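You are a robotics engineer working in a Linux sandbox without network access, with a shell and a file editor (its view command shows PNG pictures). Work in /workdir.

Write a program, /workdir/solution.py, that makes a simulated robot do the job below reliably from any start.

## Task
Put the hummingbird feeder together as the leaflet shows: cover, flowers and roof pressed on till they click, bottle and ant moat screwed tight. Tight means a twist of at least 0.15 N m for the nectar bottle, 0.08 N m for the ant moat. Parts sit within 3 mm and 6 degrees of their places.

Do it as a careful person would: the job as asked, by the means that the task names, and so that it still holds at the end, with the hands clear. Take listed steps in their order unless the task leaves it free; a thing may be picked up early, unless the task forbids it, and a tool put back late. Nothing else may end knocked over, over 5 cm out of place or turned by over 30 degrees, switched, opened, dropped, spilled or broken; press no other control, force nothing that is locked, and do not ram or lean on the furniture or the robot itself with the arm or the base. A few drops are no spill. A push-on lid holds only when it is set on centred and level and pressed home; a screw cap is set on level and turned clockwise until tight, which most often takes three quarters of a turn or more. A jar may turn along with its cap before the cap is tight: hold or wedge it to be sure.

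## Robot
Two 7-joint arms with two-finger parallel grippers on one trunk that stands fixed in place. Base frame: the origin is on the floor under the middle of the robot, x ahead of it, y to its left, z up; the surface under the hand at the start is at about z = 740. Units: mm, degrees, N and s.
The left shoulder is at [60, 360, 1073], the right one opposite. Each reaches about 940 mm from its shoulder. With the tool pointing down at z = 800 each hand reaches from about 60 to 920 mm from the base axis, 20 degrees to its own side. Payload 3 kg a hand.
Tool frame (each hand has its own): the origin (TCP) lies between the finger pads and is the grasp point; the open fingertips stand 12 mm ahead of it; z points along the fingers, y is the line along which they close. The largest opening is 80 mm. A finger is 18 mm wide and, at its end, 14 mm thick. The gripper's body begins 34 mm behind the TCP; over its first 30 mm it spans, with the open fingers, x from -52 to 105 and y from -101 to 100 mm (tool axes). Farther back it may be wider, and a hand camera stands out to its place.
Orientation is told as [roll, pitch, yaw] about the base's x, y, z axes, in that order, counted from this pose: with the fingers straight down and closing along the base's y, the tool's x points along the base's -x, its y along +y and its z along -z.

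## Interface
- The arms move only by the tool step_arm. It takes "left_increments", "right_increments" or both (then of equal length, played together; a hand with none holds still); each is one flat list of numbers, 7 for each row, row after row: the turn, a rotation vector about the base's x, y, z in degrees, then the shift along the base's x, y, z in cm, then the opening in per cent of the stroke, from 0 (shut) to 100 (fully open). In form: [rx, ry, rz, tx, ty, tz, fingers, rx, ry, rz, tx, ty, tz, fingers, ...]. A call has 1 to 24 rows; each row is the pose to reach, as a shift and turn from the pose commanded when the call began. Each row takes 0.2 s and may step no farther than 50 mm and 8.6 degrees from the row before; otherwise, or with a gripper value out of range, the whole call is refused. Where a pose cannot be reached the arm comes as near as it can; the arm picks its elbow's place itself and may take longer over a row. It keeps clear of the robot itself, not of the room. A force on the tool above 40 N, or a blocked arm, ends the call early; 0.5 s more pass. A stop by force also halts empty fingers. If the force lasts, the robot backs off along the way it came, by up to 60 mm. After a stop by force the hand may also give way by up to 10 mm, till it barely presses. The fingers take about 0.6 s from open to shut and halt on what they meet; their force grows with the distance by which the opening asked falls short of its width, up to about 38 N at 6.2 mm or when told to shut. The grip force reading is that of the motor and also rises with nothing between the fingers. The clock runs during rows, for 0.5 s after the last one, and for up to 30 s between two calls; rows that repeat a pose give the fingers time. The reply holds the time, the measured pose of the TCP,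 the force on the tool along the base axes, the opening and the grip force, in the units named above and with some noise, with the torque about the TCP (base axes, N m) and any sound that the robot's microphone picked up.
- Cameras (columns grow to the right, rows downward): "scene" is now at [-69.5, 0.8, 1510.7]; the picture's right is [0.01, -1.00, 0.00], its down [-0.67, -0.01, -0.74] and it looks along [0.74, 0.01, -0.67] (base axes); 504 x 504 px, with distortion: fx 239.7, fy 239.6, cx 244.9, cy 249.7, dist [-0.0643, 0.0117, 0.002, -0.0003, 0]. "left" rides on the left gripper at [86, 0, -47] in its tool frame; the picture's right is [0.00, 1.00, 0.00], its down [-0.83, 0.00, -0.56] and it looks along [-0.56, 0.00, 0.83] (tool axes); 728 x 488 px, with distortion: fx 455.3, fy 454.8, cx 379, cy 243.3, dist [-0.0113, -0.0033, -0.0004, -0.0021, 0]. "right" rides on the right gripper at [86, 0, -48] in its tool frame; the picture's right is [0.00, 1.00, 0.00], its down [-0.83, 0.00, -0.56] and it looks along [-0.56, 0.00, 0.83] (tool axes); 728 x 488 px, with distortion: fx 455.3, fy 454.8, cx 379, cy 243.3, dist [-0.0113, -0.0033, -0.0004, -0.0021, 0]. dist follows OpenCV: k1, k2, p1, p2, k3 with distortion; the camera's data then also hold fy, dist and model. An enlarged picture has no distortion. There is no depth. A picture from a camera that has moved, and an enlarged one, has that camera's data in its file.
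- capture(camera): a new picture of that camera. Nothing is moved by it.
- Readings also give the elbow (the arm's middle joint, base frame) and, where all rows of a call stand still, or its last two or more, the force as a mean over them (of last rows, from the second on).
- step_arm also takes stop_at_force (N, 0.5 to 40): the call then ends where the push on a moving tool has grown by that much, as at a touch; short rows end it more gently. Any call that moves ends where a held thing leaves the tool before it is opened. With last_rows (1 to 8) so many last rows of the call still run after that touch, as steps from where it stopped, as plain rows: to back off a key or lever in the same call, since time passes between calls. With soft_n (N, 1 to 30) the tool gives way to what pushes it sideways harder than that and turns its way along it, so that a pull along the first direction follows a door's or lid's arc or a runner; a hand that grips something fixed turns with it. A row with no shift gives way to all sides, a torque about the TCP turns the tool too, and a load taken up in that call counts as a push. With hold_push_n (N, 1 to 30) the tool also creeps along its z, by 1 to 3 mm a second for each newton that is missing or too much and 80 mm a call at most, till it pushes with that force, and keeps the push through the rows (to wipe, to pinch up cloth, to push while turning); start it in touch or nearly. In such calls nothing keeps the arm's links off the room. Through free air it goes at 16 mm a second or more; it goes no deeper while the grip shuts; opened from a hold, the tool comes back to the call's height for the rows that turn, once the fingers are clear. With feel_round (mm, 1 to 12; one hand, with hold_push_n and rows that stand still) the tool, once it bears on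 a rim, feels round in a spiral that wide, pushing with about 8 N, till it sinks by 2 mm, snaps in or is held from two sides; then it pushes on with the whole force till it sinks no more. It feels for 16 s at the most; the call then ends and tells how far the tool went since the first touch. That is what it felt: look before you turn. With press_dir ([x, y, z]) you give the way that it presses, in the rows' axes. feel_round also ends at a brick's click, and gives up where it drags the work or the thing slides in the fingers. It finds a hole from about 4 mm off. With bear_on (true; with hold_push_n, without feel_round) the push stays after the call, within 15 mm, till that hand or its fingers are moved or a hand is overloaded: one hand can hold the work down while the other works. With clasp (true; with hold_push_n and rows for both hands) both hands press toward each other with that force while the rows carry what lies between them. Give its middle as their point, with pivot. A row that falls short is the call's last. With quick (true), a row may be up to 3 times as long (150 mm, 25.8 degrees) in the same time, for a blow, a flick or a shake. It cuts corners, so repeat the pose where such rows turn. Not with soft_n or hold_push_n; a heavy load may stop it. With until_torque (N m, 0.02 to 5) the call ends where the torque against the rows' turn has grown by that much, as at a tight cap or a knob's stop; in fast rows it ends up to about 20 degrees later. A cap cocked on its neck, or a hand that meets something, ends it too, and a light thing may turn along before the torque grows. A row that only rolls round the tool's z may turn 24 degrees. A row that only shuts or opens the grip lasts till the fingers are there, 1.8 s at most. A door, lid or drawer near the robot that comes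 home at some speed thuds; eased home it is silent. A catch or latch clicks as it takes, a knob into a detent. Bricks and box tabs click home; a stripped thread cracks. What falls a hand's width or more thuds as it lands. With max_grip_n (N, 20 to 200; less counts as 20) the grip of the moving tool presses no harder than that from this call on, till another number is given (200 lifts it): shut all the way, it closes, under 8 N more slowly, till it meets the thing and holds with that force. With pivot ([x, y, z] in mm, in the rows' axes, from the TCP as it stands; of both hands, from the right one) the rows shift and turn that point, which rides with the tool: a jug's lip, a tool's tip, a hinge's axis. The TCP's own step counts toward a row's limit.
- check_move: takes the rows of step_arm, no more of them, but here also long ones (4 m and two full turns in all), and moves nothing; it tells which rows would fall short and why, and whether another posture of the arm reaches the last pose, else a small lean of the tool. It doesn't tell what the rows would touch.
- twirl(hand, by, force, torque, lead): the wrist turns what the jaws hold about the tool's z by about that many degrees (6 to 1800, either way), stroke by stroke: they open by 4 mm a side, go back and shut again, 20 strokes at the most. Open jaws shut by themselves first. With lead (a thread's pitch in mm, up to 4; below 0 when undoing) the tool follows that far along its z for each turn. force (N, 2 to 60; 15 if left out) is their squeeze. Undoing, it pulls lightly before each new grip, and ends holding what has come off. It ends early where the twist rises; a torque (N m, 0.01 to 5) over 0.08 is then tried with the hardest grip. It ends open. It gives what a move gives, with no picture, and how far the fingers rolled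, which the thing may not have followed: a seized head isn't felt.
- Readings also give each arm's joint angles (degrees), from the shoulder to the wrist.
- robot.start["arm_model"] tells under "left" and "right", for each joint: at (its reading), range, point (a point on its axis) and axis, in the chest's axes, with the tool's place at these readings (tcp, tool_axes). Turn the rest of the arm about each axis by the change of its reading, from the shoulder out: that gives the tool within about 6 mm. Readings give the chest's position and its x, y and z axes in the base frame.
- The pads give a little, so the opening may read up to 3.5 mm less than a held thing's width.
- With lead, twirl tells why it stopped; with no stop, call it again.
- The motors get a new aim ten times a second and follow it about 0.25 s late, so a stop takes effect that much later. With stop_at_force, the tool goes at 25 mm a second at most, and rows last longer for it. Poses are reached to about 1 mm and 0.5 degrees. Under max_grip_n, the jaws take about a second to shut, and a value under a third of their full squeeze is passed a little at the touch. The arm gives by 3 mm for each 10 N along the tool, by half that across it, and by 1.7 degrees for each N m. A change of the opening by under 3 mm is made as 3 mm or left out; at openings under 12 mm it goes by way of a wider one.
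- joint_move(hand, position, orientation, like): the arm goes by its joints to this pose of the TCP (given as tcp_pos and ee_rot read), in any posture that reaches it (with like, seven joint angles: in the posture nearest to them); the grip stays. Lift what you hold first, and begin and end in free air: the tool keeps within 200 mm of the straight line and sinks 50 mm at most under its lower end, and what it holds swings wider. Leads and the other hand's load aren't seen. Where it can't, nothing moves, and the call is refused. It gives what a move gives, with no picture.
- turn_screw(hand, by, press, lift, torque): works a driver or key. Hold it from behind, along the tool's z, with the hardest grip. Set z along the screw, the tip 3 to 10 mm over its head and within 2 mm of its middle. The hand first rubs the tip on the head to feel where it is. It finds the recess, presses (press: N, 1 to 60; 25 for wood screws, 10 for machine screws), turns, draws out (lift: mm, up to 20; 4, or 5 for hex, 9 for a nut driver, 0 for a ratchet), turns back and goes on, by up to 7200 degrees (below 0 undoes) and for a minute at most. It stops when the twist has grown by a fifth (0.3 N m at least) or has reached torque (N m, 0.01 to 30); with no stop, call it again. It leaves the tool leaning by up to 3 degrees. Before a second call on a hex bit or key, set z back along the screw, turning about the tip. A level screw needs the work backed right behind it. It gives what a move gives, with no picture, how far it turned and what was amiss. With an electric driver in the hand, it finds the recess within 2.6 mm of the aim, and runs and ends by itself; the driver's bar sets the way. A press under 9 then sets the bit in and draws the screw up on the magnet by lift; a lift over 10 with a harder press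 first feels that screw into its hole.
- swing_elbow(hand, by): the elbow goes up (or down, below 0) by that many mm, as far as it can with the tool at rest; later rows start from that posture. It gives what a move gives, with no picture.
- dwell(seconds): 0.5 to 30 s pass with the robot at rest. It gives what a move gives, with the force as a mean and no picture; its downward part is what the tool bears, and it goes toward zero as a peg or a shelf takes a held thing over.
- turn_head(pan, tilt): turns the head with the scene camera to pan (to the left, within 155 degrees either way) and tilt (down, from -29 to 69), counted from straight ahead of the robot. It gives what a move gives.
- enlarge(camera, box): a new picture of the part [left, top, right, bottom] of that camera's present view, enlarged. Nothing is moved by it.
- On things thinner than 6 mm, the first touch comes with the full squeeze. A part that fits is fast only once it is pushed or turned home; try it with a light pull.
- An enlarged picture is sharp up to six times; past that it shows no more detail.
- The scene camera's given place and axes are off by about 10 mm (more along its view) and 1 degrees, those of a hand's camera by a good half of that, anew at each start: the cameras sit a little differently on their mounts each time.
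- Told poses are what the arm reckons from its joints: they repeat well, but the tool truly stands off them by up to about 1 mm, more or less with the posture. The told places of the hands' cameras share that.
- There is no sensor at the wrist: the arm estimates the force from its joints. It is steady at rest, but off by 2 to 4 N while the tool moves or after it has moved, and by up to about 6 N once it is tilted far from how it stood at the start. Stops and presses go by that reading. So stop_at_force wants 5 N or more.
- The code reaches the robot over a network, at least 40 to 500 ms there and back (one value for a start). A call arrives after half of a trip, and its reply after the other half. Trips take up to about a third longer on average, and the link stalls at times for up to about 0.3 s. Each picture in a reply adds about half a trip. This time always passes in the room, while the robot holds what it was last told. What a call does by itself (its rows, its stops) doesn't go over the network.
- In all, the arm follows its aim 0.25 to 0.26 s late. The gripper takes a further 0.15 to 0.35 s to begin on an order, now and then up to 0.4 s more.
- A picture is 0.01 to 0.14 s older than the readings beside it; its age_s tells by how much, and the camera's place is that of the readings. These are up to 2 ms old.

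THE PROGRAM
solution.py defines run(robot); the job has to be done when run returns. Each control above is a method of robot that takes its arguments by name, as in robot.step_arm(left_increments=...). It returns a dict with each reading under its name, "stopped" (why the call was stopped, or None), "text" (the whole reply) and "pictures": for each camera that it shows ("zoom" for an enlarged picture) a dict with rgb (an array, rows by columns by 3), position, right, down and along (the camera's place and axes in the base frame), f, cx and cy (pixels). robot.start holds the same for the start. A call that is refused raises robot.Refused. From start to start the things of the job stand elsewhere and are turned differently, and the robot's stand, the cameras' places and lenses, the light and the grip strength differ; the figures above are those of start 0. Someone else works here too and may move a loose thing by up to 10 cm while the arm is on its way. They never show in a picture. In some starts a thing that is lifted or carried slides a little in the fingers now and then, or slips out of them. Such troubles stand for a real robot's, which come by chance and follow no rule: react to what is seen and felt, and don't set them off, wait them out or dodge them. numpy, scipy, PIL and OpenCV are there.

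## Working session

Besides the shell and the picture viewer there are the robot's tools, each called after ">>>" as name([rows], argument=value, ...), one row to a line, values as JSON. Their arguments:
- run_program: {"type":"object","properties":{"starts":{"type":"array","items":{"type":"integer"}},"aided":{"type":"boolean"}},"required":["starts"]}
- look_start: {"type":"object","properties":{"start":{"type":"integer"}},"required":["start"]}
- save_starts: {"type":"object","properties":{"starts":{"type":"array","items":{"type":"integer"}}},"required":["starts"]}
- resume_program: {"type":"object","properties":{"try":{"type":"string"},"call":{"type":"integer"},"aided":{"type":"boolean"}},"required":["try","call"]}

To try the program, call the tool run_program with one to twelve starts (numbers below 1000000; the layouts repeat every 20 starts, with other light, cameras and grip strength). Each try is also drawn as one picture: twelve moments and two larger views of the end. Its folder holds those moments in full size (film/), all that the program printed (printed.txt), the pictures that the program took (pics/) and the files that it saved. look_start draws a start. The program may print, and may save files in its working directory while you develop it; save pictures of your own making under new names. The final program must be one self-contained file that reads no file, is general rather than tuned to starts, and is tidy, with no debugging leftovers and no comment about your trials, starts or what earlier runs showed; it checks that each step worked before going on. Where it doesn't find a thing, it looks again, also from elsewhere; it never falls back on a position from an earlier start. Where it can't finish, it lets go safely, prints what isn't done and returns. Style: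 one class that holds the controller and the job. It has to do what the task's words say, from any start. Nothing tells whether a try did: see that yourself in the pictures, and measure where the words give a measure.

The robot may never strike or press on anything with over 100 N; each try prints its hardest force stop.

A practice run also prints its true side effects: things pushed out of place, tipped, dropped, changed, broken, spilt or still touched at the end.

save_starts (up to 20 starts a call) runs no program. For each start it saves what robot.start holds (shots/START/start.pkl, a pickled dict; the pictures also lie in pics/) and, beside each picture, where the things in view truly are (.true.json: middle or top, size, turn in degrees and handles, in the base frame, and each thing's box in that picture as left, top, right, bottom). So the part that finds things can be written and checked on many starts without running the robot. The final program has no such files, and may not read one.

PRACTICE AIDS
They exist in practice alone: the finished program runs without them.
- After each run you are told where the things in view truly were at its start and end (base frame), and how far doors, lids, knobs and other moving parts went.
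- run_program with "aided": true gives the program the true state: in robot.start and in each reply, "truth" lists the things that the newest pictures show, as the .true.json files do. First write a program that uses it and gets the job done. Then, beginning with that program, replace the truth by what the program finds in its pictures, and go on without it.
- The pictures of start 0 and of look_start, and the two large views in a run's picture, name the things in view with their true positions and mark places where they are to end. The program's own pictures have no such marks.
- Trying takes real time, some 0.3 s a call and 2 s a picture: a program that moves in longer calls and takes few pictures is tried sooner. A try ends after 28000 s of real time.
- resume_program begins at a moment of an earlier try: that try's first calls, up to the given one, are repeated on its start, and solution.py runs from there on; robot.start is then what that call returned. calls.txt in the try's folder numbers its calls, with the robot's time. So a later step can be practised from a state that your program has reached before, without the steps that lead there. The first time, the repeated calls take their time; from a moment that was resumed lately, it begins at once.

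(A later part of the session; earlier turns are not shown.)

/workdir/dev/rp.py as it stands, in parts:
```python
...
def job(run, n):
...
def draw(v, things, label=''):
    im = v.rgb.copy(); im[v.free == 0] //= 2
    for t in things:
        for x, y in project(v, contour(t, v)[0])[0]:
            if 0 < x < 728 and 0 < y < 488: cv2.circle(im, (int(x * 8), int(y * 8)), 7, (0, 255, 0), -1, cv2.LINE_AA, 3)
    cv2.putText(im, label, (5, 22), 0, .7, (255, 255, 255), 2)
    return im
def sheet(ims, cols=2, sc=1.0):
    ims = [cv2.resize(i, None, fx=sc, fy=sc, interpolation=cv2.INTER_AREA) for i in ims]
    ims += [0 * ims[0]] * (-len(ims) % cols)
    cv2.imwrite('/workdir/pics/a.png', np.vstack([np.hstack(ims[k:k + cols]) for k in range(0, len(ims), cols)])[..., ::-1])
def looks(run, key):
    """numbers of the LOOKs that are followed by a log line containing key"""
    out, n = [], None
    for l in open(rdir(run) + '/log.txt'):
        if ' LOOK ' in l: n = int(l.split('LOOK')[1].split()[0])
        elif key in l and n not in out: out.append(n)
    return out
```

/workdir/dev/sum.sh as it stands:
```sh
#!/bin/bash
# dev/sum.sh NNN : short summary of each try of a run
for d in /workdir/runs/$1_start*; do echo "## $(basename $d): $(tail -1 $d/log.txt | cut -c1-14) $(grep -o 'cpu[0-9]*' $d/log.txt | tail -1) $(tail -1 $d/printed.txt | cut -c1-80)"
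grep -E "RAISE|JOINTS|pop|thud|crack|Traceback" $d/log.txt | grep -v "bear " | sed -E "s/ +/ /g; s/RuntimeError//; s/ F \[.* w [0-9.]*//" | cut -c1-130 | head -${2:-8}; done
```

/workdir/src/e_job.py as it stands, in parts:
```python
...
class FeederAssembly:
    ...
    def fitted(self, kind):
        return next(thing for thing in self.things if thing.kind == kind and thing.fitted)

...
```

>>> run_program(starts=[1,3,5,6,7,8,9,12], aided=true)

```text
start 1: the program ran to its end; ended at 442 s after 214 calls; force stops 0; side effects: none; picture: runs/028_start1/film.png
truly, at the start (base frame, mm): feeder basin middle [621.0, 231.0, 757.0], turned -5.0 degrees; perch ring middle [627.0, 580.0, 757.0], turned -92.0 degrees; neck washer middle [553.0, 437.0, 754.0], turned -92.0 degrees; feeder cover middle [655.0, -5.0, 762.0], turned -90.0 degrees; feeder flower middle [528.0, 32.0, 759.0], turned -90.0 degrees; feeder flower middle [379.0, -65.0, 752.0], turned -34.0 degrees; feeder flower middle [351.0, -123.0, 752.0], turned 99.0 degrees; feeder flower middle [431.0, -30.0, 752.0], turned 178.0 degrees; feeder flower middle [528.0, -192.0, 759.0], turned 2.0 degrees; nectar bottle middle [670.0, -115.0, 808.0], turned -90.0 degrees; copper roof middle [678.0, 434.0, 769.0], turned -92.0 degrees; ant moat middle [610.0, -185.0, 775.0], turned -90.0 degrees; flower tray middle [610.0, -80.0, 751.0], turned -90.0 degrees; perch tray middle [626.0, 535.0, 748.0], turned -92.0 degrees; feeder leaflet middle [898.0, 200.0, 873.0], turned -84.0 degrees
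truly, at the end (base frame, mm): feeder basin middle [433.0, 209.0, 757.0], turned -132.0 degrees; perch ring middle [433.0, 210.0, 756.0], turned -102.0 degrees; neck washer middle [552.0, 437.0, 754.0], turned -94.0 degrees; feeder cover middle [433.0, 209.0, 786.0], turned -102.0 degrees; feeder flower middle [413.0, 175.0, 788.0], turned -108.0 degrees; feeder flower middle [429.0, 249.0, 788.0], turned -71.0 degrees; feeder flower middle [394.0, 218.0, 788.0], turned -172.0 degrees; feeder flower middle [469.0, 226.0, 788.0], turned -96.0 degrees; feeder flower middle [460.0, 180.0, 788.0], turned 78.0 degrees; nectar bottle middle [670.0, -115.0, 808.0], turned -90.0 degrees; copper roof middle [670.0, 393.0, 769.0], turned -111.0 degrees; ant moat middle [610.0, -185.0, 775.0], turned -90.0 degrees; perch tray middle [651.0, 509.0, 748.0], turned -109.0 degrees; yellow t-shirt middle [560.0, 852.0, 762.0], its own corners (two of the hem, then the upper outer ends) [[583.0, 801.0, 743.0], [554.0, 856.0, 742.0], [622.0, 884.0, 741.0], [445.0, 808.0, 741.0]], the middle of its top edge [525.0, 897.0, 742.0], 22% lying open
Mishap: the fingers met something at the flower.
Mishap: the fingers did not get the washer.
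Mishap: there is no way to take hold of the washer.
Mishap: there is no way to take hold of the washer.
Mishap: there is no way to take hold of the washer.
Mishap: there is no way to take hold of the washer.
Mishap: there is no way to take hold of the washer.
Mishap: there is no way to take hold of the washer.
Not done: washer, bottle, roof, moat

start 3: the program ran to its end; ended at 433 s after 208 calls; force stops 0; side effects: none; picture: runs/028_start3/film.png
truly, at the start (base frame, mm): feeder basin middle [746.0, 196.0, 757.0], turned -112.0 degrees; perch ring middle [734.0, 524.0, 757.0], turned -94.0 degrees; neck washer middle [654.0, 384.0, 754.0], turned -94.0 degrees; feeder cover middle [763.0, -51.0, 762.0], turned -93.0 degrees; feeder flower middle [638.0, -7.0, 759.0], turned -93.0 degrees; feeder flower middle [454.0, -99.0, 752.0], turned 138.0 degrees; feeder flower middle [659.0, -166.0, 755.0], turned -16.0 degrees; feeder flower middle [603.0, -179.0, 756.0], turned -129.0 degrees; feeder flower middle [627.0, -231.0, 759.0], turned -1.0 degrees; nectar bottle middle [772.0, -161.0, 808.0], turned -93.0 degrees; copper roof middle [779.0, 375.0, 769.0], turned -94.0 degrees; ant moat middle [709.0, -228.0, 775.0], turned -93.0 degrees; flower tray middle [714.0, -123.0, 751.0], turned -93.0 degrees
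truly, at the end (base frame, mm): feeder basin middle [451.0, 69.0, 757.0], turned 110.0 degrees; perch ring middle [451.0, 70.0, 756.0], turned -150.0 degrees; neck washer middle [651.0, 386.0, 754.0], turned -93.0 degrees; feeder cover middle [451.0, 69.0, 786.0], turned -54.0 degrees; feeder flower middle [419.0, 46.0, 788.0], turned -133.0 degrees; feeder flower middle [419.0, 93.0, 788.0], turned -155.0 degrees; feeder flower middle [463.0, 31.0, 788.0], turned 62.0 degrees; feeder flower middle [463.0, 107.0, 788.0], turned 158.0 degrees; feeder flower middle [491.0, 69.0, 788.0], turned 79.0 degrees; nectar bottle middle [773.0, -161.0, 808.0], turned -93.0 degrees; copper roof middle [766.0, 344.0, 769.0], turned -110.0 degrees; ant moat middle [709.0, -228.0, 775.0], turned -93.0 degrees; yellow t-shirt middle [660.0, 802.0, 762.0], its own corners (two of the hem, then the upper outer ends) [[683.0, 751.0, 743.0], [654.0, 806.0, 742.0], [722.0, 834.0, 741.0], [545.0, 758.0, 741.0]], the middle of its top edge [625.0, 847.0, 742.0], 22% lying open
Mishap: the fingers did not get the washer.
Mishap: there is no way to take hold of the washer.
Mishap: there is no way to take hold of the washer.
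Mishap: there is no way to take hold of the washer.
Mishap: there is no way to take hold of the washer.
Mishap: there is no way to take hold of the washer.
Mishap: there is no way to take hold of the washer.
Not done: washer, bottle, roof, moat

start 5: the program ran to its end; ended at 539 s after 254 calls; force stops 0; side effects: none; picture: runs/028_start5/film.png
truly, at the start (base frame, mm): feeder basin middle [703.0, 182.0, 757.0], turned 5.0 degrees; perch ring middle [629.0, 538.0, 757.0], turned -93.0 degrees; neck washer middle [551.0, 397.0, 754.0], turned -93.0 degrees; feeder cover middle [655.0, -55.0, 762.0], turned -90.0 degrees; feeder flower middle [528.0, -18.0, 759.0], turned -90.0 degrees; feeder flower middle [394.0, -113.0, 752.0], turned -41.0 degrees; feeder flower middle [557.0, -67.0, 756.0], turned 165.0 degrees; feeder flower middle [377.0, -201.0, 752.0], turned -33.0 degrees; feeder flower middle [528.0, -242.0, 759.0], turned 2.0 degrees; nectar bottle middle [670.0, -165.0, 808.0], turned -90.0 degrees; copper roof middle [676.0, 390.0, 769.0], turned -93.0 degrees; ant moat middle [610.0, -235.0, 775.0], turned -90.0 degrees; flower tray middle [610.0, -130.0, 751.0], turned -90.0 degrees; perch tray middle [627.0, 493.0, 748.0], turned -93.0 degrees
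truly, at the end (base frame, mm): feeder basin middle [459.0, 179.0, 757.0], turned -123.0 degrees; perch ring middle [460.0, 179.0, 756.0], turned -130.0 degrees; neck washer middle [550.0, 396.0, 754.0], turned -93.0 degrees; feeder cover middle [459.0, 179.0, 786.0], turned -90.0 degrees; feeder flower middle [447.0, 141.0, 788.0], turned -91.0 degrees; feeder flower middle [492.0, 155.0, 788.0], turned -12.0 degrees; feeder flower middle [447.0, 217.0, 788.0], turned -122.0 degrees; feeder flower middle [492.0, 202.0, 788.0], turned -62.0 degrees; feeder flower middle [419.0, 179.0, 788.0], turned -27.0 degrees; nectar bottle middle [670.0, -165.0, 808.0], turned -90.0 degrees; copper roof middle [673.0, 375.0, 769.0], turned -100.0 degrees; ant moat middle [610.0, -235.0, 775.0], turned -90.0 degrees; yellow t-shirt middle [560.0, 802.0, 762.0], its own corners (two of the hem, then the upper outer ends) [[583.0, 751.0, 743.0], [554.0, 806.0, 742.0], [622.0, 834.0, 741.0], [445.0, 758.0, 741.0]], the middle of its top edge [525.0, 847.0, 742.0], 22% lying open; perch tray middle [637.0, 483.0, 748.0], turned -100.0 degrees
Mishap: the arm was stopped on its way.
Mishap: the washer has slipped out.
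Mishap: the washer is not where it was seen.
Mishap: the washer is not where it was seen.
Mishap: there is no way to take hold of the washer.
Mishap: there is no way to take hold of the washer.
Mishap: there is no way to take hold of the washer.
Not done: washer, bottle, roof, moat

start 6: the program ran to its end; ended at 1092 s after 558 calls; force stops 0; side effects: none; picture: runs/028_start6/film.png
truly, at the start (base frame, mm): feeder basin middle [631.0, 134.0, 757.0], turned -166.0 degrees; perch ring middle [581.0, 474.0, 757.0], turned -75.0 degrees; neck washer middle [551.0, 315.0, 754.0], turned -75.0 degrees; feeder cover middle [655.0, -105.0, 762.0], turned -90.0 degrees; feeder flower middle [528.0, -68.0, 759.0], turned -90.0 degrees; feeder flower middle [406.0, -125.0, 752.0], turned -14.0 degrees; feeder flower middle [436.0, -203.0, 752.0], turned 42.0 degrees; feeder flower middle [560.0, -200.0, 756.0], turned 107.0 degrees; feeder flower middle [528.0, -292.0, 759.0], turned 2.0 degrees; nectar bottle middle [670.0, -215.0, 808.0], turned -90.0 degrees; copper roof middle [672.0, 348.0, 769.0], turned -75.0 degrees; ant moat middle [610.0, -285.0, 775.0], turned -90.0 degrees; feeder leaflet middle [904.0, 138.0, 873.0], turned -91.0 degrees; perch tray middle [593.0, 430.0, 748.0], turned -75.0 degrees; flower tray middle [610.0, -180.0, 751.0], turned -90.0 degrees
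truly, at the end (base frame, mm): feeder basin middle [461.0, 113.0, 757.0], turned 115.0 degrees; perch ring middle [462.0, 113.0, 756.0], turned -72.0 degrees; neck washer middle [460.0, 113.0, 784.0], turned 73.0 degrees; feeder cover middle [461.0, 113.0, 786.0], turned -45.0 degrees; feeder flower middle [480.0, 77.0, 788.0], turned -12.0 degrees; feeder flower middle [467.0, 152.0, 788.0], turned 20.0 degrees; feeder flower middle [426.0, 131.0, 788.0], turned 141.0 degrees; feeder flower middle [501.0, 119.0, 788.0], turned -65.0 degrees; feeder flower middle [433.0, 84.0, 788.0], turned 171.0 degrees; nectar bottle middle [461.0, 113.0, 851.0], turned -121.0 degrees; copper roof middle [461.0, 113.0, 928.0], turned 44.0 degrees; ant moat middle [461.0, 113.0, 970.0], turned 91.0 degrees; yellow t-shirt middle [560.0, 752.0, 762.0], its own corners (two of the hem, then the upper outer ends) [[583.0, 701.0, 743.0], [554.0, 756.0, 742.0], [622.0, 784.0, 741.0], [445.0, 708.0, 741.0]], the middle of its top edge [525.0, 797.0, 742.0], 22% lying open; perch tray middle [577.0, 436.0, 748.0], turned -65.0 degrees
Mishap: the flower stops 10.3 mm over its place.
Mishap: the arm was stopped on its way.
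Mishap: the washer is not where it was seen.
Mishap: the arm was stopped on its way.
The feeder is assembled.

start 7: the program ran to its end; ended at 563 s after 248 calls; force stops 0; side effects: none; picture: runs/028_start7/film.png
truly, at the start (base frame, mm): feeder basin middle [598.0, 163.0, 757.0], turned -19.0 degrees; perch ring middle [620.0, 493.0, 757.0], turned -83.0 degrees; neck washer middle [567.0, 341.0, 754.0], turned -83.0 degrees; feeder cover middle [655.0, -55.0, 762.0], turned -90.0 degrees; feeder flower middle [528.0, -18.0, 759.0], turned -90.0 degrees; feeder flower middle [457.0, -52.0, 751.0], turned -123.0 degrees; feeder flower middle [554.0, -142.0, 756.0], turned 33.0 degrees; feeder flower middle [335.0, -84.0, 752.0], turned 143.0 degrees; feeder flower middle [528.0, -242.0, 759.0], turned 2.0 degrees; nectar bottle middle [670.0, -165.0, 808.0], turned -90.0 degrees; copper roof middle [691.0, 355.0, 769.0], turned -83.0 degrees; ant moat middle [610.0, -235.0, 775.0], turned -90.0 degrees; flower tray middle [610.0, -130.0, 751.0], turned -90.0 degrees; perch tray middle [625.0, 448.0, 748.0], turned -83.0 degrees; feeder leaflet middle [943.0, 201.0, 873.0], turned -92.0 degrees
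truly, at the end (base frame, mm): feeder basin middle [431.0, 159.0, 757.0], turned -139.0 degrees; perch ring middle [431.0, 158.0, 756.0], turned -120.0 degrees; neck washer middle [431.0, 162.0, 795.0], turned -158.0 degrees; feeder cover middle [431.0, 159.0, 786.0], turned -90.0 degrees; feeder flower middle [418.0, 197.0, 788.0], turned -30.0 degrees; feeder flower middle [419.0, 121.0, 788.0], turned -176.0 degrees; feeder flower middle [391.0, 159.0, 788.0], turned -59.0 degrees; feeder flower middle [464.0, 136.0, 788.0], turned 164.0 degrees; feeder flower middle [463.0, 183.0, 788.0], turned 11.0 degrees; nectar bottle middle [670.0, -165.0, 808.0], turned -90.0 degrees; copper roof middle [686.0, 324.0, 769.0], turned -94.0 degrees; ant moat middle [610.0, -235.0, 775.0], turned -90.0 degrees; yellow t-shirt middle [560.0, 802.0, 762.0], its own corners (two of the hem, then the upper outer ends) [[583.0, 751.0, 743.0], [554.0, 806.0, 742.0], [622.0, 834.0, 741.0], [445.0, 758.0, 741.0]], the middle of its top edge [525.0, 847.0, 742.0], 22% lying open; perch tray middle [648.0, 430.0, 748.0], turned -98.0 degrees
Mishap: the arm was stopped on its way.
Mishap: the washer is not on its place.
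Mishap: there is no way to take hold of the washer.
Mishap: there is no way to take hold of the washer.
Mishap: there is no way to take hold of the washer.
Mishap: there is no way to take hold of the washer.
Mishap: there is no way to take hold of the washer.
Mishap: there is no way to take hold of the washer.
Not done: washer, bottle, roof, moat

start 8: the program ran to its end; ended at 564 s after 270 calls; force stops 0; side effects: none; picture: runs/028_start8/film.png
truly, at the start (base frame, mm): feeder basin middle [763.0, 211.0, 757.0], turned 38.0 degrees; perch ring middle [724.0, 586.0, 757.0], turned -99.0 degrees; neck washer middle [633.0, 453.0, 754.0], turned -99.0 degrees; feeder cover middle [755.0, -5.0, 762.0], turned -90.0 degrees; feeder flower middle [628.0, 32.0, 759.0], turned -90.0 degrees; feeder flower middle [447.0, -35.0, 752.0], turned 142.0 degrees; feeder flower middle [607.0, -29.0, 756.0], turned 7.0 degrees; feeder flower middle [657.0, -123.0, 755.0], turned -10.0 degrees; feeder flower middle [628.0, -192.0, 759.0], turned 2.0 degrees; nectar bottle middle [770.0, -115.0, 808.0], turned -90.0 degrees; copper roof middle [756.0, 434.0, 769.0], turned -99.0 degrees; ant moat middle [710.0, -185.0, 775.0], turned -90.0 degrees; flower tray middle [710.0, -80.0, 751.0], turned -90.0 degrees; perch tray middle [717.0, 541.0, 748.0], turned -99.0 degrees
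truly, at the end (base frame, mm): feeder basin middle [441.0, 128.0, 757.0], turned -94.0 degrees; perch ring middle [442.0, 128.0, 756.0], turned -144.0 degrees; neck washer middle [631.0, 454.0, 754.0], turned -112.0 degrees; feeder cover middle [441.0, 128.0, 786.0], turned -48.0 degrees; feeder flower middle [449.0, 168.0, 788.0], turned -52.0 degrees; feeder flower middle [481.0, 133.0, 788.0], turned 89.0 degrees; feeder flower middle [406.0, 148.0, 788.0], turned -30.0 degrees; feeder flower middle [457.0, 92.0, 788.0], turned 93.0 degrees; feeder flower middle [411.0, 102.0, 788.0], turned -56.0 degrees; nectar bottle middle [770.0, -115.0, 808.0], turned -90.0 degrees; copper roof middle [747.0, 403.0, 769.0], turned -106.0 degrees; ant moat middle [710.0, -185.0, 775.0], turned -90.0 degrees
Mishap: the arm was stopped on its way.
Mishap: the washer has slipped out.
Mishap: the washer is not where it was seen.
Mishap: the washer is not where it was seen.
Mishap: the washer is not where it was seen.
Mishap: the arm was stopped on its way.
Mishap: the fingers did not get the washer.
Not done: washer, bottle, roof, moat

start 9: the program ran to its end; ended at 1025 s after 544 calls; force stops 0; side effects: none; picture: runs/028_start9/film.png
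truly, at the start (base frame, mm): feeder basin middle [614.0, 151.0, 757.0], turned 37.0 degrees; perch ring middle [672.0, 540.0, 757.0], turned -87.0 degrees; neck washer middle [611.0, 391.0, 754.0], turned -87.0 degrees; feeder cover middle [739.0, -57.0, 762.0], turned -91.0 degrees; feeder flower middle [613.0, -18.0, 759.0], turned -91.0 degrees; feeder flower middle [432.0, -184.0, 752.0], turned 15.0 degrees; feeder flower middle [594.0, -179.0, 756.0], turned 177.0 degrees; feeder flower middle [455.0, -36.0, 752.0], turned -58.0 degrees; feeder flower middle [610.0, -242.0, 759.0], turned 1.0 degrees; nectar bottle middle [753.0, -167.0, 808.0], turned -91.0 degrees; copper roof middle [735.0, 398.0, 769.0], turned -87.0 degrees; ant moat middle [692.0, -236.0, 775.0], turned -91.0 degrees; flower tray middle [693.0, -131.0, 751.0], turned -91.0 degrees; perch tray middle [675.0, 495.0, 748.0], turned -87.0 degrees; feeder leaflet middle [967.0, 201.0, 873.0], turned -89.0 degrees
truly, at the end (base frame, mm): feeder basin middle [489.0, 138.0, 757.0], turned -23.0 degrees; perch ring middle [488.0, 138.0, 756.0], turned -67.0 degrees; neck washer middle [489.0, 138.0, 785.0], turned -113.0 degrees; feeder cover middle [489.0, 138.0, 786.0], turned 17.0 degrees; feeder flower middle [456.0, 115.0, 788.0], turned 17.0 degrees; feeder flower middle [502.0, 176.0, 788.0], turned 45.0 degrees; feeder flower middle [529.0, 138.0, 788.0], turned 18.0 degrees; feeder flower middle [457.0, 162.0, 788.0], turned 73.0 degrees; feeder flower middle [501.0, 100.0, 788.0], turned 81.0 degrees; nectar bottle middle [489.0, 138.0, 851.0], turned -122.0 degrees; copper roof middle [489.0, 138.0, 928.0], turned 21.0 degrees; ant moat middle [489.0, 138.0, 970.0], turned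 88.0 degrees; yellow t-shirt middle [610.0, 802.0, 762.0], its own corners (two of the hem, then the upper outer ends) [[633.0, 751.0, 743.0], [604.0, 806.0, 742.0], [672.0, 834.0, 741.0], [495.0, 758.0, 741.0]], the middle of its top edge [575.0, 847.0, 742.0], 22% lying open
Mishap: the fingers did not get the washer.
Mishap: the fingers did not get the washer.
Mishap: the arm was stopped on its way.
The feeder is assembled.

start 12: the program ran to its end; ended at 1173 s after 510 calls; force stops 0; side effects: none; picture: runs/028_start12/film.png
truly, at the start (base frame, mm): feeder basin middle [611.0, 276.0, 757.0], turned -59.0 degrees; perch ring middle [628.0, 642.0, 757.0], turned -95.0 degrees; neck washer middle [546.0, 503.0, 754.0], turned -95.0 degrees; feeder cover middle [655.0, 45.0, 762.0], turned -90.0 degrees; feeder flower middle [528.0, 82.0, 759.0], turned -90.0 degrees; feeder flower middle [474.0, -73.0, 752.0], turned 142.0 degrees; feeder flower middle [522.0, 4.0, 756.0], turned -129.0 degrees; feeder flower middle [534.0, -86.0, 759.0], turned -21.0 degrees; feeder flower middle [528.0, -142.0, 759.0], turned 2.0 degrees; nectar bottle middle [670.0, -65.0, 808.0], turned -90.0 degrees; copper roof middle [671.0, 493.0, 769.0], turned -95.0 degrees; ant moat middle [610.0, -135.0, 775.0], turned -90.0 degrees; flower tray middle [610.0, -30.0, 751.0], turned -90.0 degrees; perch tray middle [624.0, 597.0, 748.0], turned -95.0 degrees
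truly, at the end (base frame, mm): feeder basin middle [440.0, 233.0, 757.0], turned 29.0 degrees; perch ring middle [439.0, 232.0, 756.0], turned 104.0 degrees; neck washer middle [441.0, 233.0, 784.0], turned 50.0 degrees; feeder cover middle [440.0, 233.0, 786.0], turned 88.0 degrees; feeder flower middle [454.0, 270.0, 788.0], turned 82.0 degrees; feeder flower middle [409.0, 258.0, 788.0], turned 122.0 degrees; feeder flower middle [407.0, 211.0, 788.0], turned -122.0 degrees; feeder flower middle [451.0, 194.0, 788.0], turned -105.0 degrees; nectar bottle middle [440.0, 233.0, 851.0], turned 52.0 degrees; copper roof middle [440.0, 233.0, 928.0], turned 12.0 degrees; ant moat middle [440.0, 233.0, 970.0], turned 53.0 degrees; perch tray middle [624.0, 597.0, 748.0], turned -95.0 degrees
Mishap: the bottle is not where it was seen.
The feeder is assembled.
```

```bash
cd /workdir; for s in 1 5 12 7; do echo "## $s"; awk '/===== lay_in washer/,/===== screw_on bottle/' runs/028_start$s/log.txt | grep -E "plan|ARM|INHAND|RAISE|measure|held " | cut -c1-260 | awk '/plan/{p=$0;next} {if(p)print p; p=""; print}' | sed -E 's/ M \[[^]]*\]//; s/ +/ /g; s/change.*//' | head -13 | cut -c1-190; done
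```

```text
## 1
 417.9 c199 plan left washer [551.3 438.8 753.2] T0.0 y-0 m0.78 ERR [-1.7 1.8 1.7] trueT0 y-92 cost8.9 open42 slant0 pitch0 gz14.5 tw17
 422.2 c201 ARM left {'stop_at_force': 7} [551.5, 438.4, 768.0] [0.0, -0.2, -18.7] F [-0.7, -1.7, -0.8] w 42.5 []
 424.4 c202 ARM left {'stop_at_force': 7} [551.2, 437.7, 761.6] [0.0, -0.2, -18.7] F [0.3, -0.6, 0.3] w 42.5 []
 426.8 c204 ARM left {} [551.2, 437.5, 761.8] [0.0, -0.2, -18.3] F [-0.2, -0.7, 1.4] w 23.8 []
 426.8 c205 held False m0.31 washer [550.9 437.6 748.7] T0.0 y-0 m0.78 ERR [-1.1 0.6 -2.8] trueT0 y-93 
 426.8 c206 held False m0.29 washer [550.9 437.6 748.7] T0.0 y-0 m0.78 ERR [-1.1 -0.4 -3.8] trueT0 y-93 
 426.8 c206 RAISE fetch RuntimeError('the fingers did not get the washer')
 426.8 c207 held False m0.28 washer [550.9 437.6 748.7] T0.0 y-0 m0.78 ERR [-1.1 0.6 -2.8] trueT0 y-94 
 428.7 c208 ARM left {} [551.2, 437.4, 761.8] [0.0, -0.2, -18.8] F [0.0, -0.1, 0.6] w 41.7 []
## 5
 468.8 c220 plan left washer [551.7 396.3 752.7] T0.0 y0 m0.78 ERR [ 0.7 -0.7 1.2] trueT0 y-93 cost8.9 open42 slant0 pitch0 gz14.5 tw23
 473.5 c222 ARM left {'stop_at_force': 7} [551.6, 395.7, 767.1] [-0.2, -0.1, -18.2] F [0.3, 0.3, 0.3] w 42.3 []
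 476.1 c223 ARM left {'stop_at_force': 7} [551.3, 395.7, 761.4] [-0.2, -0.1, -18.2] F [0.3, 0.6, 0.5] w 42.3 []
 478.5 c225 ARM left {} [551.5, 395.9, 762.1] [-0.2, -0.1, -17.8] F [-0.1, 0.5, 0.7] w 24.1 []
 478.5 c226 held True m0.63 washer [551.6 395.9 751.3] T0.1 y-0 m0.78 ERR [ 0.6 -0.1 -1.2] trueT0 y-94 
 480.2 c227 INHAND washer true [ 0.2 0.1 10.8] believed [-0.1 0.1 8.3] tilt 1 slant0 z783
 480.2 c227 ARM left {} [551.2, 395.9, 782.8] [-0.2, -0.1, -17.7] F [0.6, 0.9, -0.9] w 20.0 ['stopped in row 4 (left hand): the held thing left the tool; the commanded pose is now the measur
 480.2 c227 RAISE move RuntimeError('the arm was stopped on its way')
 480.2 c228 held True m0.36 washer [551.4 395.7 769. ] T0.0 y-0 m0.78 ERR [ 0.4 -0.3 -0.5] trueT1 y-93 
 482.4 c229 INHAND washer true [ 1.1 0.3 69.3] believed [-0.2 -0.1 11.3] tilt 0 slant0 z823
 485.2 c230 INHAND washer true [162.9 171.4 119.3] believed [-0.2 -0.1 11.3] tilt 0 slant0 z874
 485.2 c232 held False m0.11 washer [459.1 177.7 859.8] T0.2 y-49 m0.78 ERR [ -90.9 -218.3 108.3] trueT0 y-93 
 485.2 c232 RAISE hover RuntimeError('the washer has slipped out')
## 12
 501.1 c208 plan left washer [546. 503.4 752. ] T0.0 y1 m0.77 ERR [0. 0.4 0.5] trueT0 y-95 cost9.2 open42 slant0 pitch0 gz14.5 tw29
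 506.3 c210 ARM left {'stop_at_force': 7} [546.0, 503.7, 766.9] [0.1, 0.0, 0.9] F [0.4, -0.7, -0.4] w 42.9 []
 509.0 c211 ARM left {'stop_at_force': 7} [546.3, 503.5, 761.6] [0.1, 0.0, 0.9] F [0.8, 0.5, 0.2] w 42.9 []
 511.9 c213 ARM left {} [546.4, 503.5, 762.6] [0.1, 0.0, 0.9] F [1.1, 0.1, -1.0] w 23.8 []
 511.9 c214 held True m0.56 washer [546.1 503.5 751.4] T0.1 y1 m0.77 ERR [ 0.2 0.5 -0.1] trueT0 y-95 
 514.5 c215 INHAND washer true [-0.1 -0.8 8.4] believed [ 0.2 -0. 8.7] tilt 0 slant0 z792
 514.5 c216 held True m0.55 washer [545.8 503.8 781.1] T0.0 y1 m0.77 ERR [-0.2 0.8 -0.4] trueT0 y-95 
 518.0 c219 held True m0.54 washer [429.9 226.3 859.6] T0.4 y-63 m0.77 ERR [-0.1 0.3 -0.9] trueT0 y-158 
 518.0 c219 held True m0.55 washer [430. 226.2 859.5] T0.4 y-63 m0.77 ERR [-0.1 0.2 -1. ] trueT0 y-158 
 526.8 c222 ARM left {'stop_at_force': 7} [429.0, 227.4, 816.5] [0.2, -0.2, -60.1] F [0.9, -0.1, 0.2] w 23.8 ['stopped in row 10 (left hand): touch']
 528.5 c223 ARM left {'stop_at_force': 7} [429.4, 227.6, 816.5] [0.0, 0.2, -60.4] F [-0.3, -1.1, 0.2] w 23.8 ['stopped in row 4 (left hand): touch']
 528.5 c224 held True m0.68 washer [429.5 227.5 805.1] T0.2 y-61 m0.77 ERR [ 0.5 0.5 -1.4] trueT0 y-156 
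 530.8 c225 ARM left {} [429.4, 227.5, 816.7] [0.0, 0.2, -60.4] F [-0.2, -1.2, 0.2] w 31.6 []
## 7
 500.7 c217 plan left washer [566.3 341.4 752.7] T0.0 y-1 m0.78 ERR [-0.7 0.4 1.2] trueT0 y-83 cost9.1 open42 slant0 pitch0 gz14.5 tw29
 505.5 c219 ARM left {'stop_at_force': 7} [566.2, 341.3, 767.7] [-0.1, -0.3, -18.7] F [-1.2, -1.4, -0.1] w 42.6 []
 508.1 c220 ARM left {'stop_at_force': 7} [566.5, 341.2, 762.0] [-0.1, -0.2, -18.7] F [-0.6, -0.5, -0.8] w 42.6 []
 510.7 c222 ARM left {} [566.3, 341.1, 763.4] [-0.1, -0.2, -18.7] F [0.2, -0.8, -0.3] w 23.7 []
 510.7 c223 held True m0.61 washer [566.2 341.2 748.4] T0.2 y-1 m0.78 ERR [ 3.2 -1.8 -4.1] trueT0 y-95 
 513.0 c224 INHAND washer true [3.9 1.1 9. ] believed [ 0.1 0. 12.5] tilt 0 slant0 z794
 513.0 c225 held True m0.47 washer [566.2 340.7 778.7] T0.3 y-1 m0.78 ERR [ 3.3 -2.3 -3.8] trueT0 y-95 
 516.2 c228 held True m0.46 washer [430.9 159.1 860.6] T0.8 y-54 m0.78 ERR [ 0.8 -3.9 -2.9] trueT1 y-148 
 516.2 c228 held True m0.40 washer [430.8 159.2 861. ] T1.5 y-54 m0.78 ERR [ 0.8 -3.7 -2.5] trueT1 y-148 
 524.3 c231 ARM left {'stop_at_force': 7} [431.3, 160.1, 816.6] [-0.4, 0.5, -71.5] F [-0.7, 0.1, 0.1] w 23.7 ['stopped in row 11 (left hand): touch']
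 524.3 c232 held True m0.57 washer [431.1 160.4 801.6] T0.1 y-53 m0.78 ERR [ 0.1 -3.6 -3.9] trueT1 y-147 
 526.1 c233 ARM left {} [431.4, 160.1, 816.6] [-0.4, 0.5, -71.5] F [-0.8, 0.0, 0.4] w 31.7 []
 529.2 c236 measure False [ 1. 0.4 -1.3] washer [432.3 160.6 781.1] T1.8 y-36 m0.33 ERR [ 1.4 -1.4 -11.4] trueT61 y-158
```

```bash
cd /workdir && dev/sum.sh 028 30 | grep -v washer
```

```text
 362.7 c166 RAISE fetch ('the fingers met something at the flower')
## 028_start12: 1167.0 c509  = cpu211 The feeder is assembled.
 539.5 c230 RAISE fetch ('the bottle is not where it was seen')
 480.2 c227 RAISE move ('the arm was stopped on its way')
 523.5 c248 JOINTS [27.7, -41.9, -30.2, 169.3, -32.2, 38.1, -48.3]
## 028_start6: 1083.4 c556  = cpu225 The feeder is assembled.
 282.2 c137 RAISE deliver ('the flower stops 10.3 mm over its place')
 513.1 c255 RAISE move ('the arm was stopped on its way')
 550.6 c277 RAISE move ('the arm was stopped on its way')
 163.7 c55 RAISE move ('the arm was stopped on its way')
 449.2 c217 RAISE move ('the arm was stopped on its way')
 506.3 c243 JOINTS [-18.2, -98.8, 75.4, 173.7, 79.8, 83.6, -109.7]
 506.3 c243 RAISE move ('the arm was stopped on its way')
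 507.9 c244 JOINTS [-17.1, -89.7, 62.7, 171.7, 65.7, 76.8, -107.7]
## 028_start9: 1016.2 c542  = cpu198 The feeder is assembled.
 489.5 c257 RAISE move ('the arm was stopped on its way')
```

```bash
cd /workdir && f(){ awk -v a=$2 -v b=$3 '{c=substr($2,2)+0; if(c>=a&&c<=b)print}' runs/$1/log.txt | grep -vE "$4" | sed -E 's/ M \[[^]]*\]//; s/ +/ /g; s/change.*//; s/stop_at_force/saf/' | cut -c1-${5:-170}; }; declare -f f > dev/f.sh; echo; f 028_start6 108 122 "observe True (flower tray|bottle|moat|leaf)|ZZZ" | grep -vE "observe|LOOK" | head -16; echo; f 028_start1 162 170 "observe True (flower tray|bottle|moat|leaf)" | head -12; echo; f 028_start8 236 244 "ZZZ" 260
```

```text
 242.4 c109 ARM left {'saf': 7} [472.2, 132.0, 803.7] [-0.1, -0.5, -116.5] F [1.2, 1.7, 1.0] w 28.3 ['stopped in row 6 (left hand): touch']
 243.8 c110 ARM left {'saf': 7} [471.8, 132.2, 803.7] [-0.1, -0.5, -116.5] F [1.0, 1.2, 0.7] w 28.3 ['stopped in row 4 (left hand): touch']
 243.8 c111 held True m0.80 flower [472.1 132.5 786.1] T0.7 y10 m0.92 ERR [0.1 0.4 1.1] trueT0 y-27 
 248.1 c114 ARM left {'saf': 7} [474.9, 134.0, 803.7] [-0.1, -0.5, -117.0] F [0.4, 0.7, 0.7] w 28.3 ['stopped in row 5 (left hand): touch']
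 249.4 c115 ARM left {'saf': 7} [474.9, 134.1, 803.7] [-0.1, -0.5, -117.0] F [0.6, 1.0, 0.6] w 28.3 ['stopped in row 4 (left hand): touch']
 249.4 c116 held True m0.80 flower [475.3 134.6 786.3] T1.1 y9 m0.92 ERR [0.2 0.4 1.3] trueT0 y-27 
 253.6 c119 ARM left {'saf': 7} [471.7, 133.4, 803.8] [-0.1, -0.5, -116.5] F [0.1, 0.0, 0.8] w 28.3 ['stopped in row 5 (left hand): touch']
 254.9 c120 ARM left {'saf': 7} [471.8, 133.7, 803.8] [-0.1, -0.5, -116.5] F [-0.3, 0.0, 0.7] w 28.3 ['stopped in row 4 (left hand): touch']
 254.9 c121 held True m0.80 flower [472.4 134.4 786.4] T1.4 y10 m0.92 ERR [0.2 1.1 1.4] trueT1 y-27 

 353.4 c162 LOOK 42 right [ 527. -210.8 875.2] tw32 sl0 j7 -65.2 cpu137
 353.4 c162 observe True flower [ 528.2 -191.3 745.4] T0.0 y38 m0.89 ERR [ 0.2 0.7 -1.6] trueT0 y2
 353.4 c162 observe False moat [ 612.4 -212.4 733.6] T0.0 y-0 m0.81 ERR [ 2.4 -27.4 -10.4] trueT0 y-90
 353.4 c162 FORGET moat [ 612.4 -212.4 733.6] T0.0 y-0 m0.81 ERR [ 2.4 -27.4 -10.4] trueT0 y-90
 353.4 c162 plan right flower [ 528.2 -191.3 745.4] T0.0 y38 m0.89 ERR [ 0.2 0.7 -1.6] trueT0 y2 cost5.6 open40 slant0 pitch0 gz19.4 tw27
 357.2 c164 LOOK 43 right [ 528.6 -192.1 799.6] tw27 sl0 j7 -50.3 cpu139
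 357.2 c164 observe True flower [ 528.2 -192.5 746.6] T0.0 y-34 m0.87 ERR [ 0.2 -0.5 -0.4] trueT0 y2
 357.2 c164 plan right flower [ 528.2 -192.2 746.4] T0.0 y-34 m0.87 ERR [ 0.2 -0.2 -0.6] trueT0 y2 cost7.4 open40 slant0 pitch0 gz19.4 tw27
 362.7 c166 ARM right {'saf': 7} [529.0, -191.8, 770.1] [-0.6, -0.2, 91.5] F [-0.1, -0.8, 0.4] w 40.6 ['stopped in row 9 (right hand): touch']
 362.7 c166 RAISE fetch RuntimeError('the fingers met something at the flower')
 364.3 c167 plan right flower [ 528.2 -192.2 746.4] T0.0 y-34 m0.87 ERR [ 0.2 -0.2 -0.6] trueT0 y2 cost7.8 open40 slant0 pitch0 gz19.4 tw-9
 366.5 c169 LOOK 44 right [ 528.2 -191.8 875.2] tw-9 sl0 j7 -27.3 cpu140

 487.8 c236 LOOK 61 left [803. 77.9 874.7] tw-50 sl17 j7 -110.0 cpu174
 487.8 c236 observe False washer [816.4 42. 756.4] T31.6 y-90 m0.61 ERR [ 185.4 -409.7 4.5] trueT0 y-110
 487.8 c236 FORGET washer [816.4 42. 756.4] T31.6 y-90 m0.61 ERR [ 185.4 -409.7 4.5] trueT0 y-110
 487.8 c236 RAISE fetch RuntimeError('the washer is not where it was seen')
 491.5 c239 LOOK 62 left [790.3 112.6 979.8] tw-54 sl0 j7 -104.9 cpu174
 491.5 c239 new washer [324.5 -32.4 756.4] T27.7 y-5 m0.90 ERR [-307.6 -485.4 4.7] trueT0 y-110
 491.5 c239 plan left washer [324.5 -32.4 756.4] T27.7 y-5 m0.90 ERR [-307.6 -485.4 4.7] trueT0 y-110 cost12.5 open42 slant28 pitch0 gz14.5 tw-44
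 498.5 c241 LOOK 63 left [266.8 -31.9 866.9] tw-37 sl28 j7 -34.8 cpu177
 498.5 c241 observe False washer [324.5 -32.4 756.4] T27.7 y-5 m0.90 ERR [-307.6 -485.4 4.7] trueT0 y-110
 498.5 c241 FORGET washer [324.5 -32.4 756.4] T27.7 y-5 m0.90 ERR [-307.6 -485.4 4.7] trueT0 y-110
 498.5 c241 RAISE fetch RuntimeError('the washer is not where it was seen')
 506.3 c243 ARM left {} [311.3, 204.0, 960.5] [16.9, 2.5, -97.4] F [0.7, 0.4, 0.9] w 41.7 ['left hand out of reach, approached as far as the arm can: row 11 (row 11: joint 2, 4 at its end (1 is at the shoulder); short by 28.0 mm and 7.0 degrees)']
 506.3 c243 JOINTS [-18.2, -98.8, 75.4, 173.7, 79.8, 83.6, -109.7]
 506.3 c243 RAISE move RuntimeError('the arm was stopped on its way')
 507.9 c244 JOINTS [-17.1, -89.7, 62.7, 171.7, 65.7, 76.8, -107.7]
```

```bash
cd /workdir && for s in 6 9 12; do echo "## $s"; awk '/===== screw_on bottle/,/===== press_on roof/' runs/028_start$s/log.txt | grep -E "feeder (True|False) cover|measure|deliv|bear 20" | awk '/feeder True/{y=$0; sub(/.*T0.0 /,"",y); sub(/ .*/,"",y); next} /measure/{printf "%s h%s; ", y, $0~/True/? gensub(/.*measure True \[ *[-0-9.]+ +[-0-9.]+ +([-0-9.]+) *\].*/,"\\1",1):"X"; next} {print gensub(/ +/," ","g")}' | cut -c1-220; echo; done; echo snaps; grep -h "bear.*snap" runs/028_start*/log.txt | awk '{print $4}' | sort -n | uniq -c; grep -h -B3 "=====.*moat" runs/028_start{6,9,12}/log.txt | grep -c measure; for s in 6 9 12; do awk '/===== press_on roof/,/===== screw_on moat/' runs/028_start$s/log.txt | grep -E "bear.*snap|feeder.*bottle" | sed -E 's/ +/ /g' | cut -c1-140; done
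```

```text
## 6
 598.7 c305 delivered bottle [443.3 110.7 800. ] T0.2 y42 m0.55 ERR [-0.5 -1.5 4. ] trueT0 y-44 over seat [-0.3 0.4 13.1]
y30 h10.1; y30 h8.6; y29 h7.3; y29 h5.5; y27 h4.4; y27 h2.8; y23 h1.2; y56 h1.1;  803.3 c405 bear 20 d [-0.2 -0.6 -0.2] F [2.3, -1.2, 23.5] M [-0.22, -0.21, 0.01] 
y77 h1.2; 

## 9
 536.5 c284 delivered bottle [462.9 128.9 797.4] T0.3 y41 m0.72 ERR [ 1. -0.4 1.4] trueT0 y-47 over seat [-0.1 0.8 10.5]
y6 h10.3; y4 h9.2; y3 h7.7; y-0 h6.; y-3 h4.3; y-7 h2.9; y-8 h1.4; y-41 h1.2;  735.4 c384 bear 20 d [-0.4 0.1 -0.2] F [2.5, 0.0, 22.3] M [-0.08, 0.03, 0.0] 
y-11 h0.9; 

## 12
 585.0 c247 delivered bottle [430.9 227.6 797. ] T0.2 y47 m0.71 ERR [-0.1 -0.6 1. ] trueT0 y-44 over seat [ 0. 1. 10.]
y5 h9.7; y2 h7.7; y2 h7.; y1 h4.7; y-1 h3.8; y-0 h2.; y-1 h0.5; y3 h0.4; y-26 h0.5;  849.6 c360 bear 20 d [-0.7 0.1 -0.3] F [0.1, -0.4, 20.6] M [-0.07, 0.05, 0.27] 
y-2 h0.8; 

snaps
      8 8
     15 12
      3 16
      7 20
      1 24
3
 838.1 c423 feeder True bottle [455.5 112. 788.2] T0.0 y77 m0.55 ERR [-0.5 2. 1.2] trueT0 y90 merit 0.52
 848.9 c431 bear 24 d [ 0.1 -0.8 -0.8] F [-0.7, -1.4, 19.9] M [0.15, 0.15, 0.09] snap
 769.5 c402 feeder False bottle [480.6 133.1 787.8] T0.0 y-11 m0.72 ERR [0.6 1. 0.8] trueT0 y84 merit 0.38
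 771.6 c404 feeder True bottle [478.6 132.5 787.8] T0.0 y-11 m0.72 ERR [-1.4 0.4 0.8] trueT0 y84 merit 0.41
 773.8 c406 feeder False bottle [478.6 132.5 787.8] T0.0 y-11 m0.72 ERR [-1.4 0.4 0.8] trueT0 y84 merit 0.38
 776.0 c408 feeder True bottle [479.1 132. 787.8] T0.0 y-11 m0.72 ERR [-0.9 -0.1 0.8] trueT0 y84 merit 0.43
 778.1 c410 feeder True bottle [478.9 133. 787.8] T0.0 y-11 m0.72 ERR [-1.1 0.9 0.8] trueT0 y84 merit 0.38
 787.8 c417 bear 20 d [ 0.1 0.1 -0.6] F [1.1, 1.2, 18.5] M [-0.19, 0.2, 0.18] snap
 889.3 c378 feeder True bottle [442.4 233.5 787.8] T0.0 y-2 m0.71 ERR [-0.6 1.5 0.8] trueT0 y-92 merit 0.46
 901.5 c385 bear 20 d [ 0.4 -0.4 -1.2] F [-2.2, -0.9, 18.4] M [-0.02, -0.08, 0.01] snap
```

```bash
cd /workdir && . dev/f.sh; f 028_start6 96 108 "observe" 190 | tail -14; f 028_start6 122 150 "observe|ARM|held" 170 | head -20; for s in 6 9 12; do awk '/===== screw_on bottle/,/===== press_on roof/' runs/028_start$s/log.txt | grep measure | grep -o " m0\.[0-9]*" | tr -d '\n'; echo; done
python3 - <<'E'
exec(open('/workdir/dev/rp.py').read())
ims=[]
j,v=job('028_8',62); ims.append(draw(v,[],'8/62'))
n=looks('028_9','feeder False bottle')[0]; j,v=job('028_9',n); ims.append(draw(v,[j.fitted('bottle')],'9/%d'%n))
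n=looks('028_6','held True m0.')[-1]
ns=[k for k in looks('028_6','bottle') if job('028_6',k)[0].grip is not None and job('028_6',k)[0].work.kind=='bottle']; j,v=job('028_6',ns[0]); ims.append(draw(v,[j.work],'6/%d'%ns[0]))
j,v=job('028_6',ns[0]+2); ims.append(draw(v,[j.work],'6/%d'%(ns[0]+2)))
sheet(ims,2,1.0)
E
```

```text
 225.4 c96 LOOK 27 left [474.4 132.2 849.1] tw-45 sl0 j7 -97.4 cpu110
 225.4 c96 held True m0.77 flower [474.4 132.1 831.3] T0.3 y8 m0.92 ERR [-0.6 0.1 1.3] trueT0 y-29 
 225.4 c96 feeder True cover [440.9 111.3 768. ] T0.0 y35 m0.82 ERR [-0.1 1.3 -0. ] trueT0 y-95 merit 0.68
 231.0 c99 ARM left {'saf': 7} [473.2, 134.2, 803.9] [0.4, -0.6, -116.6] F [1.6, 0.1, 0.3] w 28.3 ['stopped in row 5 (left hand): touch']
 232.4 c100 ARM left {'saf': 7} [473.3, 134.1, 803.9] [0.4, -0.6, -116.5] F [1.8, 0.1, 0.7] w 28.3 ['stopped in row 4 (left hand): touch']
 232.4 c101 LOOK 28 left [473.3 134.1 803.9] tw-43 sl1 j7 -100.1 cpu111
 232.4 c101 held True m0.80 flower [473.5 134. 786.1] T0.5 y10 m0.92 ERR [-0.6 1. 1.1] trueT0 y-27 
 236.7 c104 ARM left {'saf': 7} [474.4, 135.5, 803.8] [-0.1, -0.5, -116.5] F [2.3, -0.3, -0.3] w 28.3 ['stopped in row 5 (left hand): touch']
 238.1 c105 ARM left {'saf': 7} [475.4, 135.4, 803.7] [-0.1, -0.5, -116.5] F [1.3, 0.7, -0.3] w 28.3 ['stopped in row 4 (left hand): touch']
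 238.1 c106 LOOK 29 left [475.4 135.4 803.7] tw-43 sl1 j7 -99.9 cpu112
 238.1 c106 held True m0.79 flower [475.6 135.5 786.1] T0.4 y10 m0.92 ERR [-0.4 0.5 1.1] trueT0 y-27 
 260.6 c126 LOOK 33 left [474.1 132. 803.6] tw-43 sl1 j7 -98.7 cpu113
 266.3 c131 LOOK 34 left [472.6 135.7 803.5] tw-43 sl1 j7 -98.8 cpu113
 269.3 c133 site [660. 150. 740.]
 275.9 c134 INHAND flower true [-0.2 0.3 6.3] believed [0.8 0.3 5.2] tilt 2 slant3 z782
 282.2 c137 FORGET flower [660.1 150. 741.3] T1.1 y62 m0.92 ERR [-1.1 2. 1.3] trueT0 y26
 282.2 c137 RAISE deliver RuntimeError('the flower stops 10.3 mm over its place')
 285.6 c140 LOOK 35 left [635.1 203.1 979.9] tw-4 sl0 j7 -56.4 cpu117
 285.6 c140 new flower [659.4 148.6 741. ] T1.0 y-10 m0.91 ERR [-1.7 0.4 1. ] trueT0 y26
 285.6 c140 plan left flower [659.4 148.6 741. ] T1.0 y-10 m0.91 ERR [-1.7 0.4 1. ] trueT0 y26 cost6.6 open40 slant1 pitch0 gz19.4 tw0
 294.9 c142 LOOK 36 left [658.6 146.3 869.9] tw1 sl1 j7 -55.2 cpu124
 294.9 c142 plan left flower [660. 148.2 739.8] T0.0 y-11 m0.89 ERR [-1. 0.2 -0.2] trueT0 y26 cost6.6 open40 slant0 pitch0 gz19.4 tw-0
 298.5 c144 LOOK 37 left [660.1 148.8 793.7] tw-0 sl0 j7 -59.8 cpu126
 298.5 c144 plan left flower [660.1 148.3 739.7] T0.0 y-10 m0.87 ERR [-0.9 0.3 -0.3] trueT0 y26 cost6.6 open40 slant0 pitch0 gz19.4 tw0
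 307.2 c148 INHAND flower true [0.5 0.6 7.3] believed [ 0.2 -0. 7.9] tilt 0 slant0 z790
 309.7 c150 LOOK 38 left [473.8 133.4 850.3] tw-41 sl0 j7 -91.2 cpu128
 309.7 c150 feeder True cover [442.8 110.4 768. ] T0.0 y30 m0.82 ERR [-0.2 0.4 -0. ] trueT0 y-96 merit 0.72
 m0.58 m0.58 m0.59 m0.58 m0.59 m0.59 m0.59 m0.57 m0.58
 m0.60 m0.59 m0.59 m0.59 m0.59 m0.60 m0.57 m0.59 m0.59
 m0.57 m0.56 m0.56 m0.56 m0.55 m0.54 m0.54 m0.56 m0.54 m0.56
```

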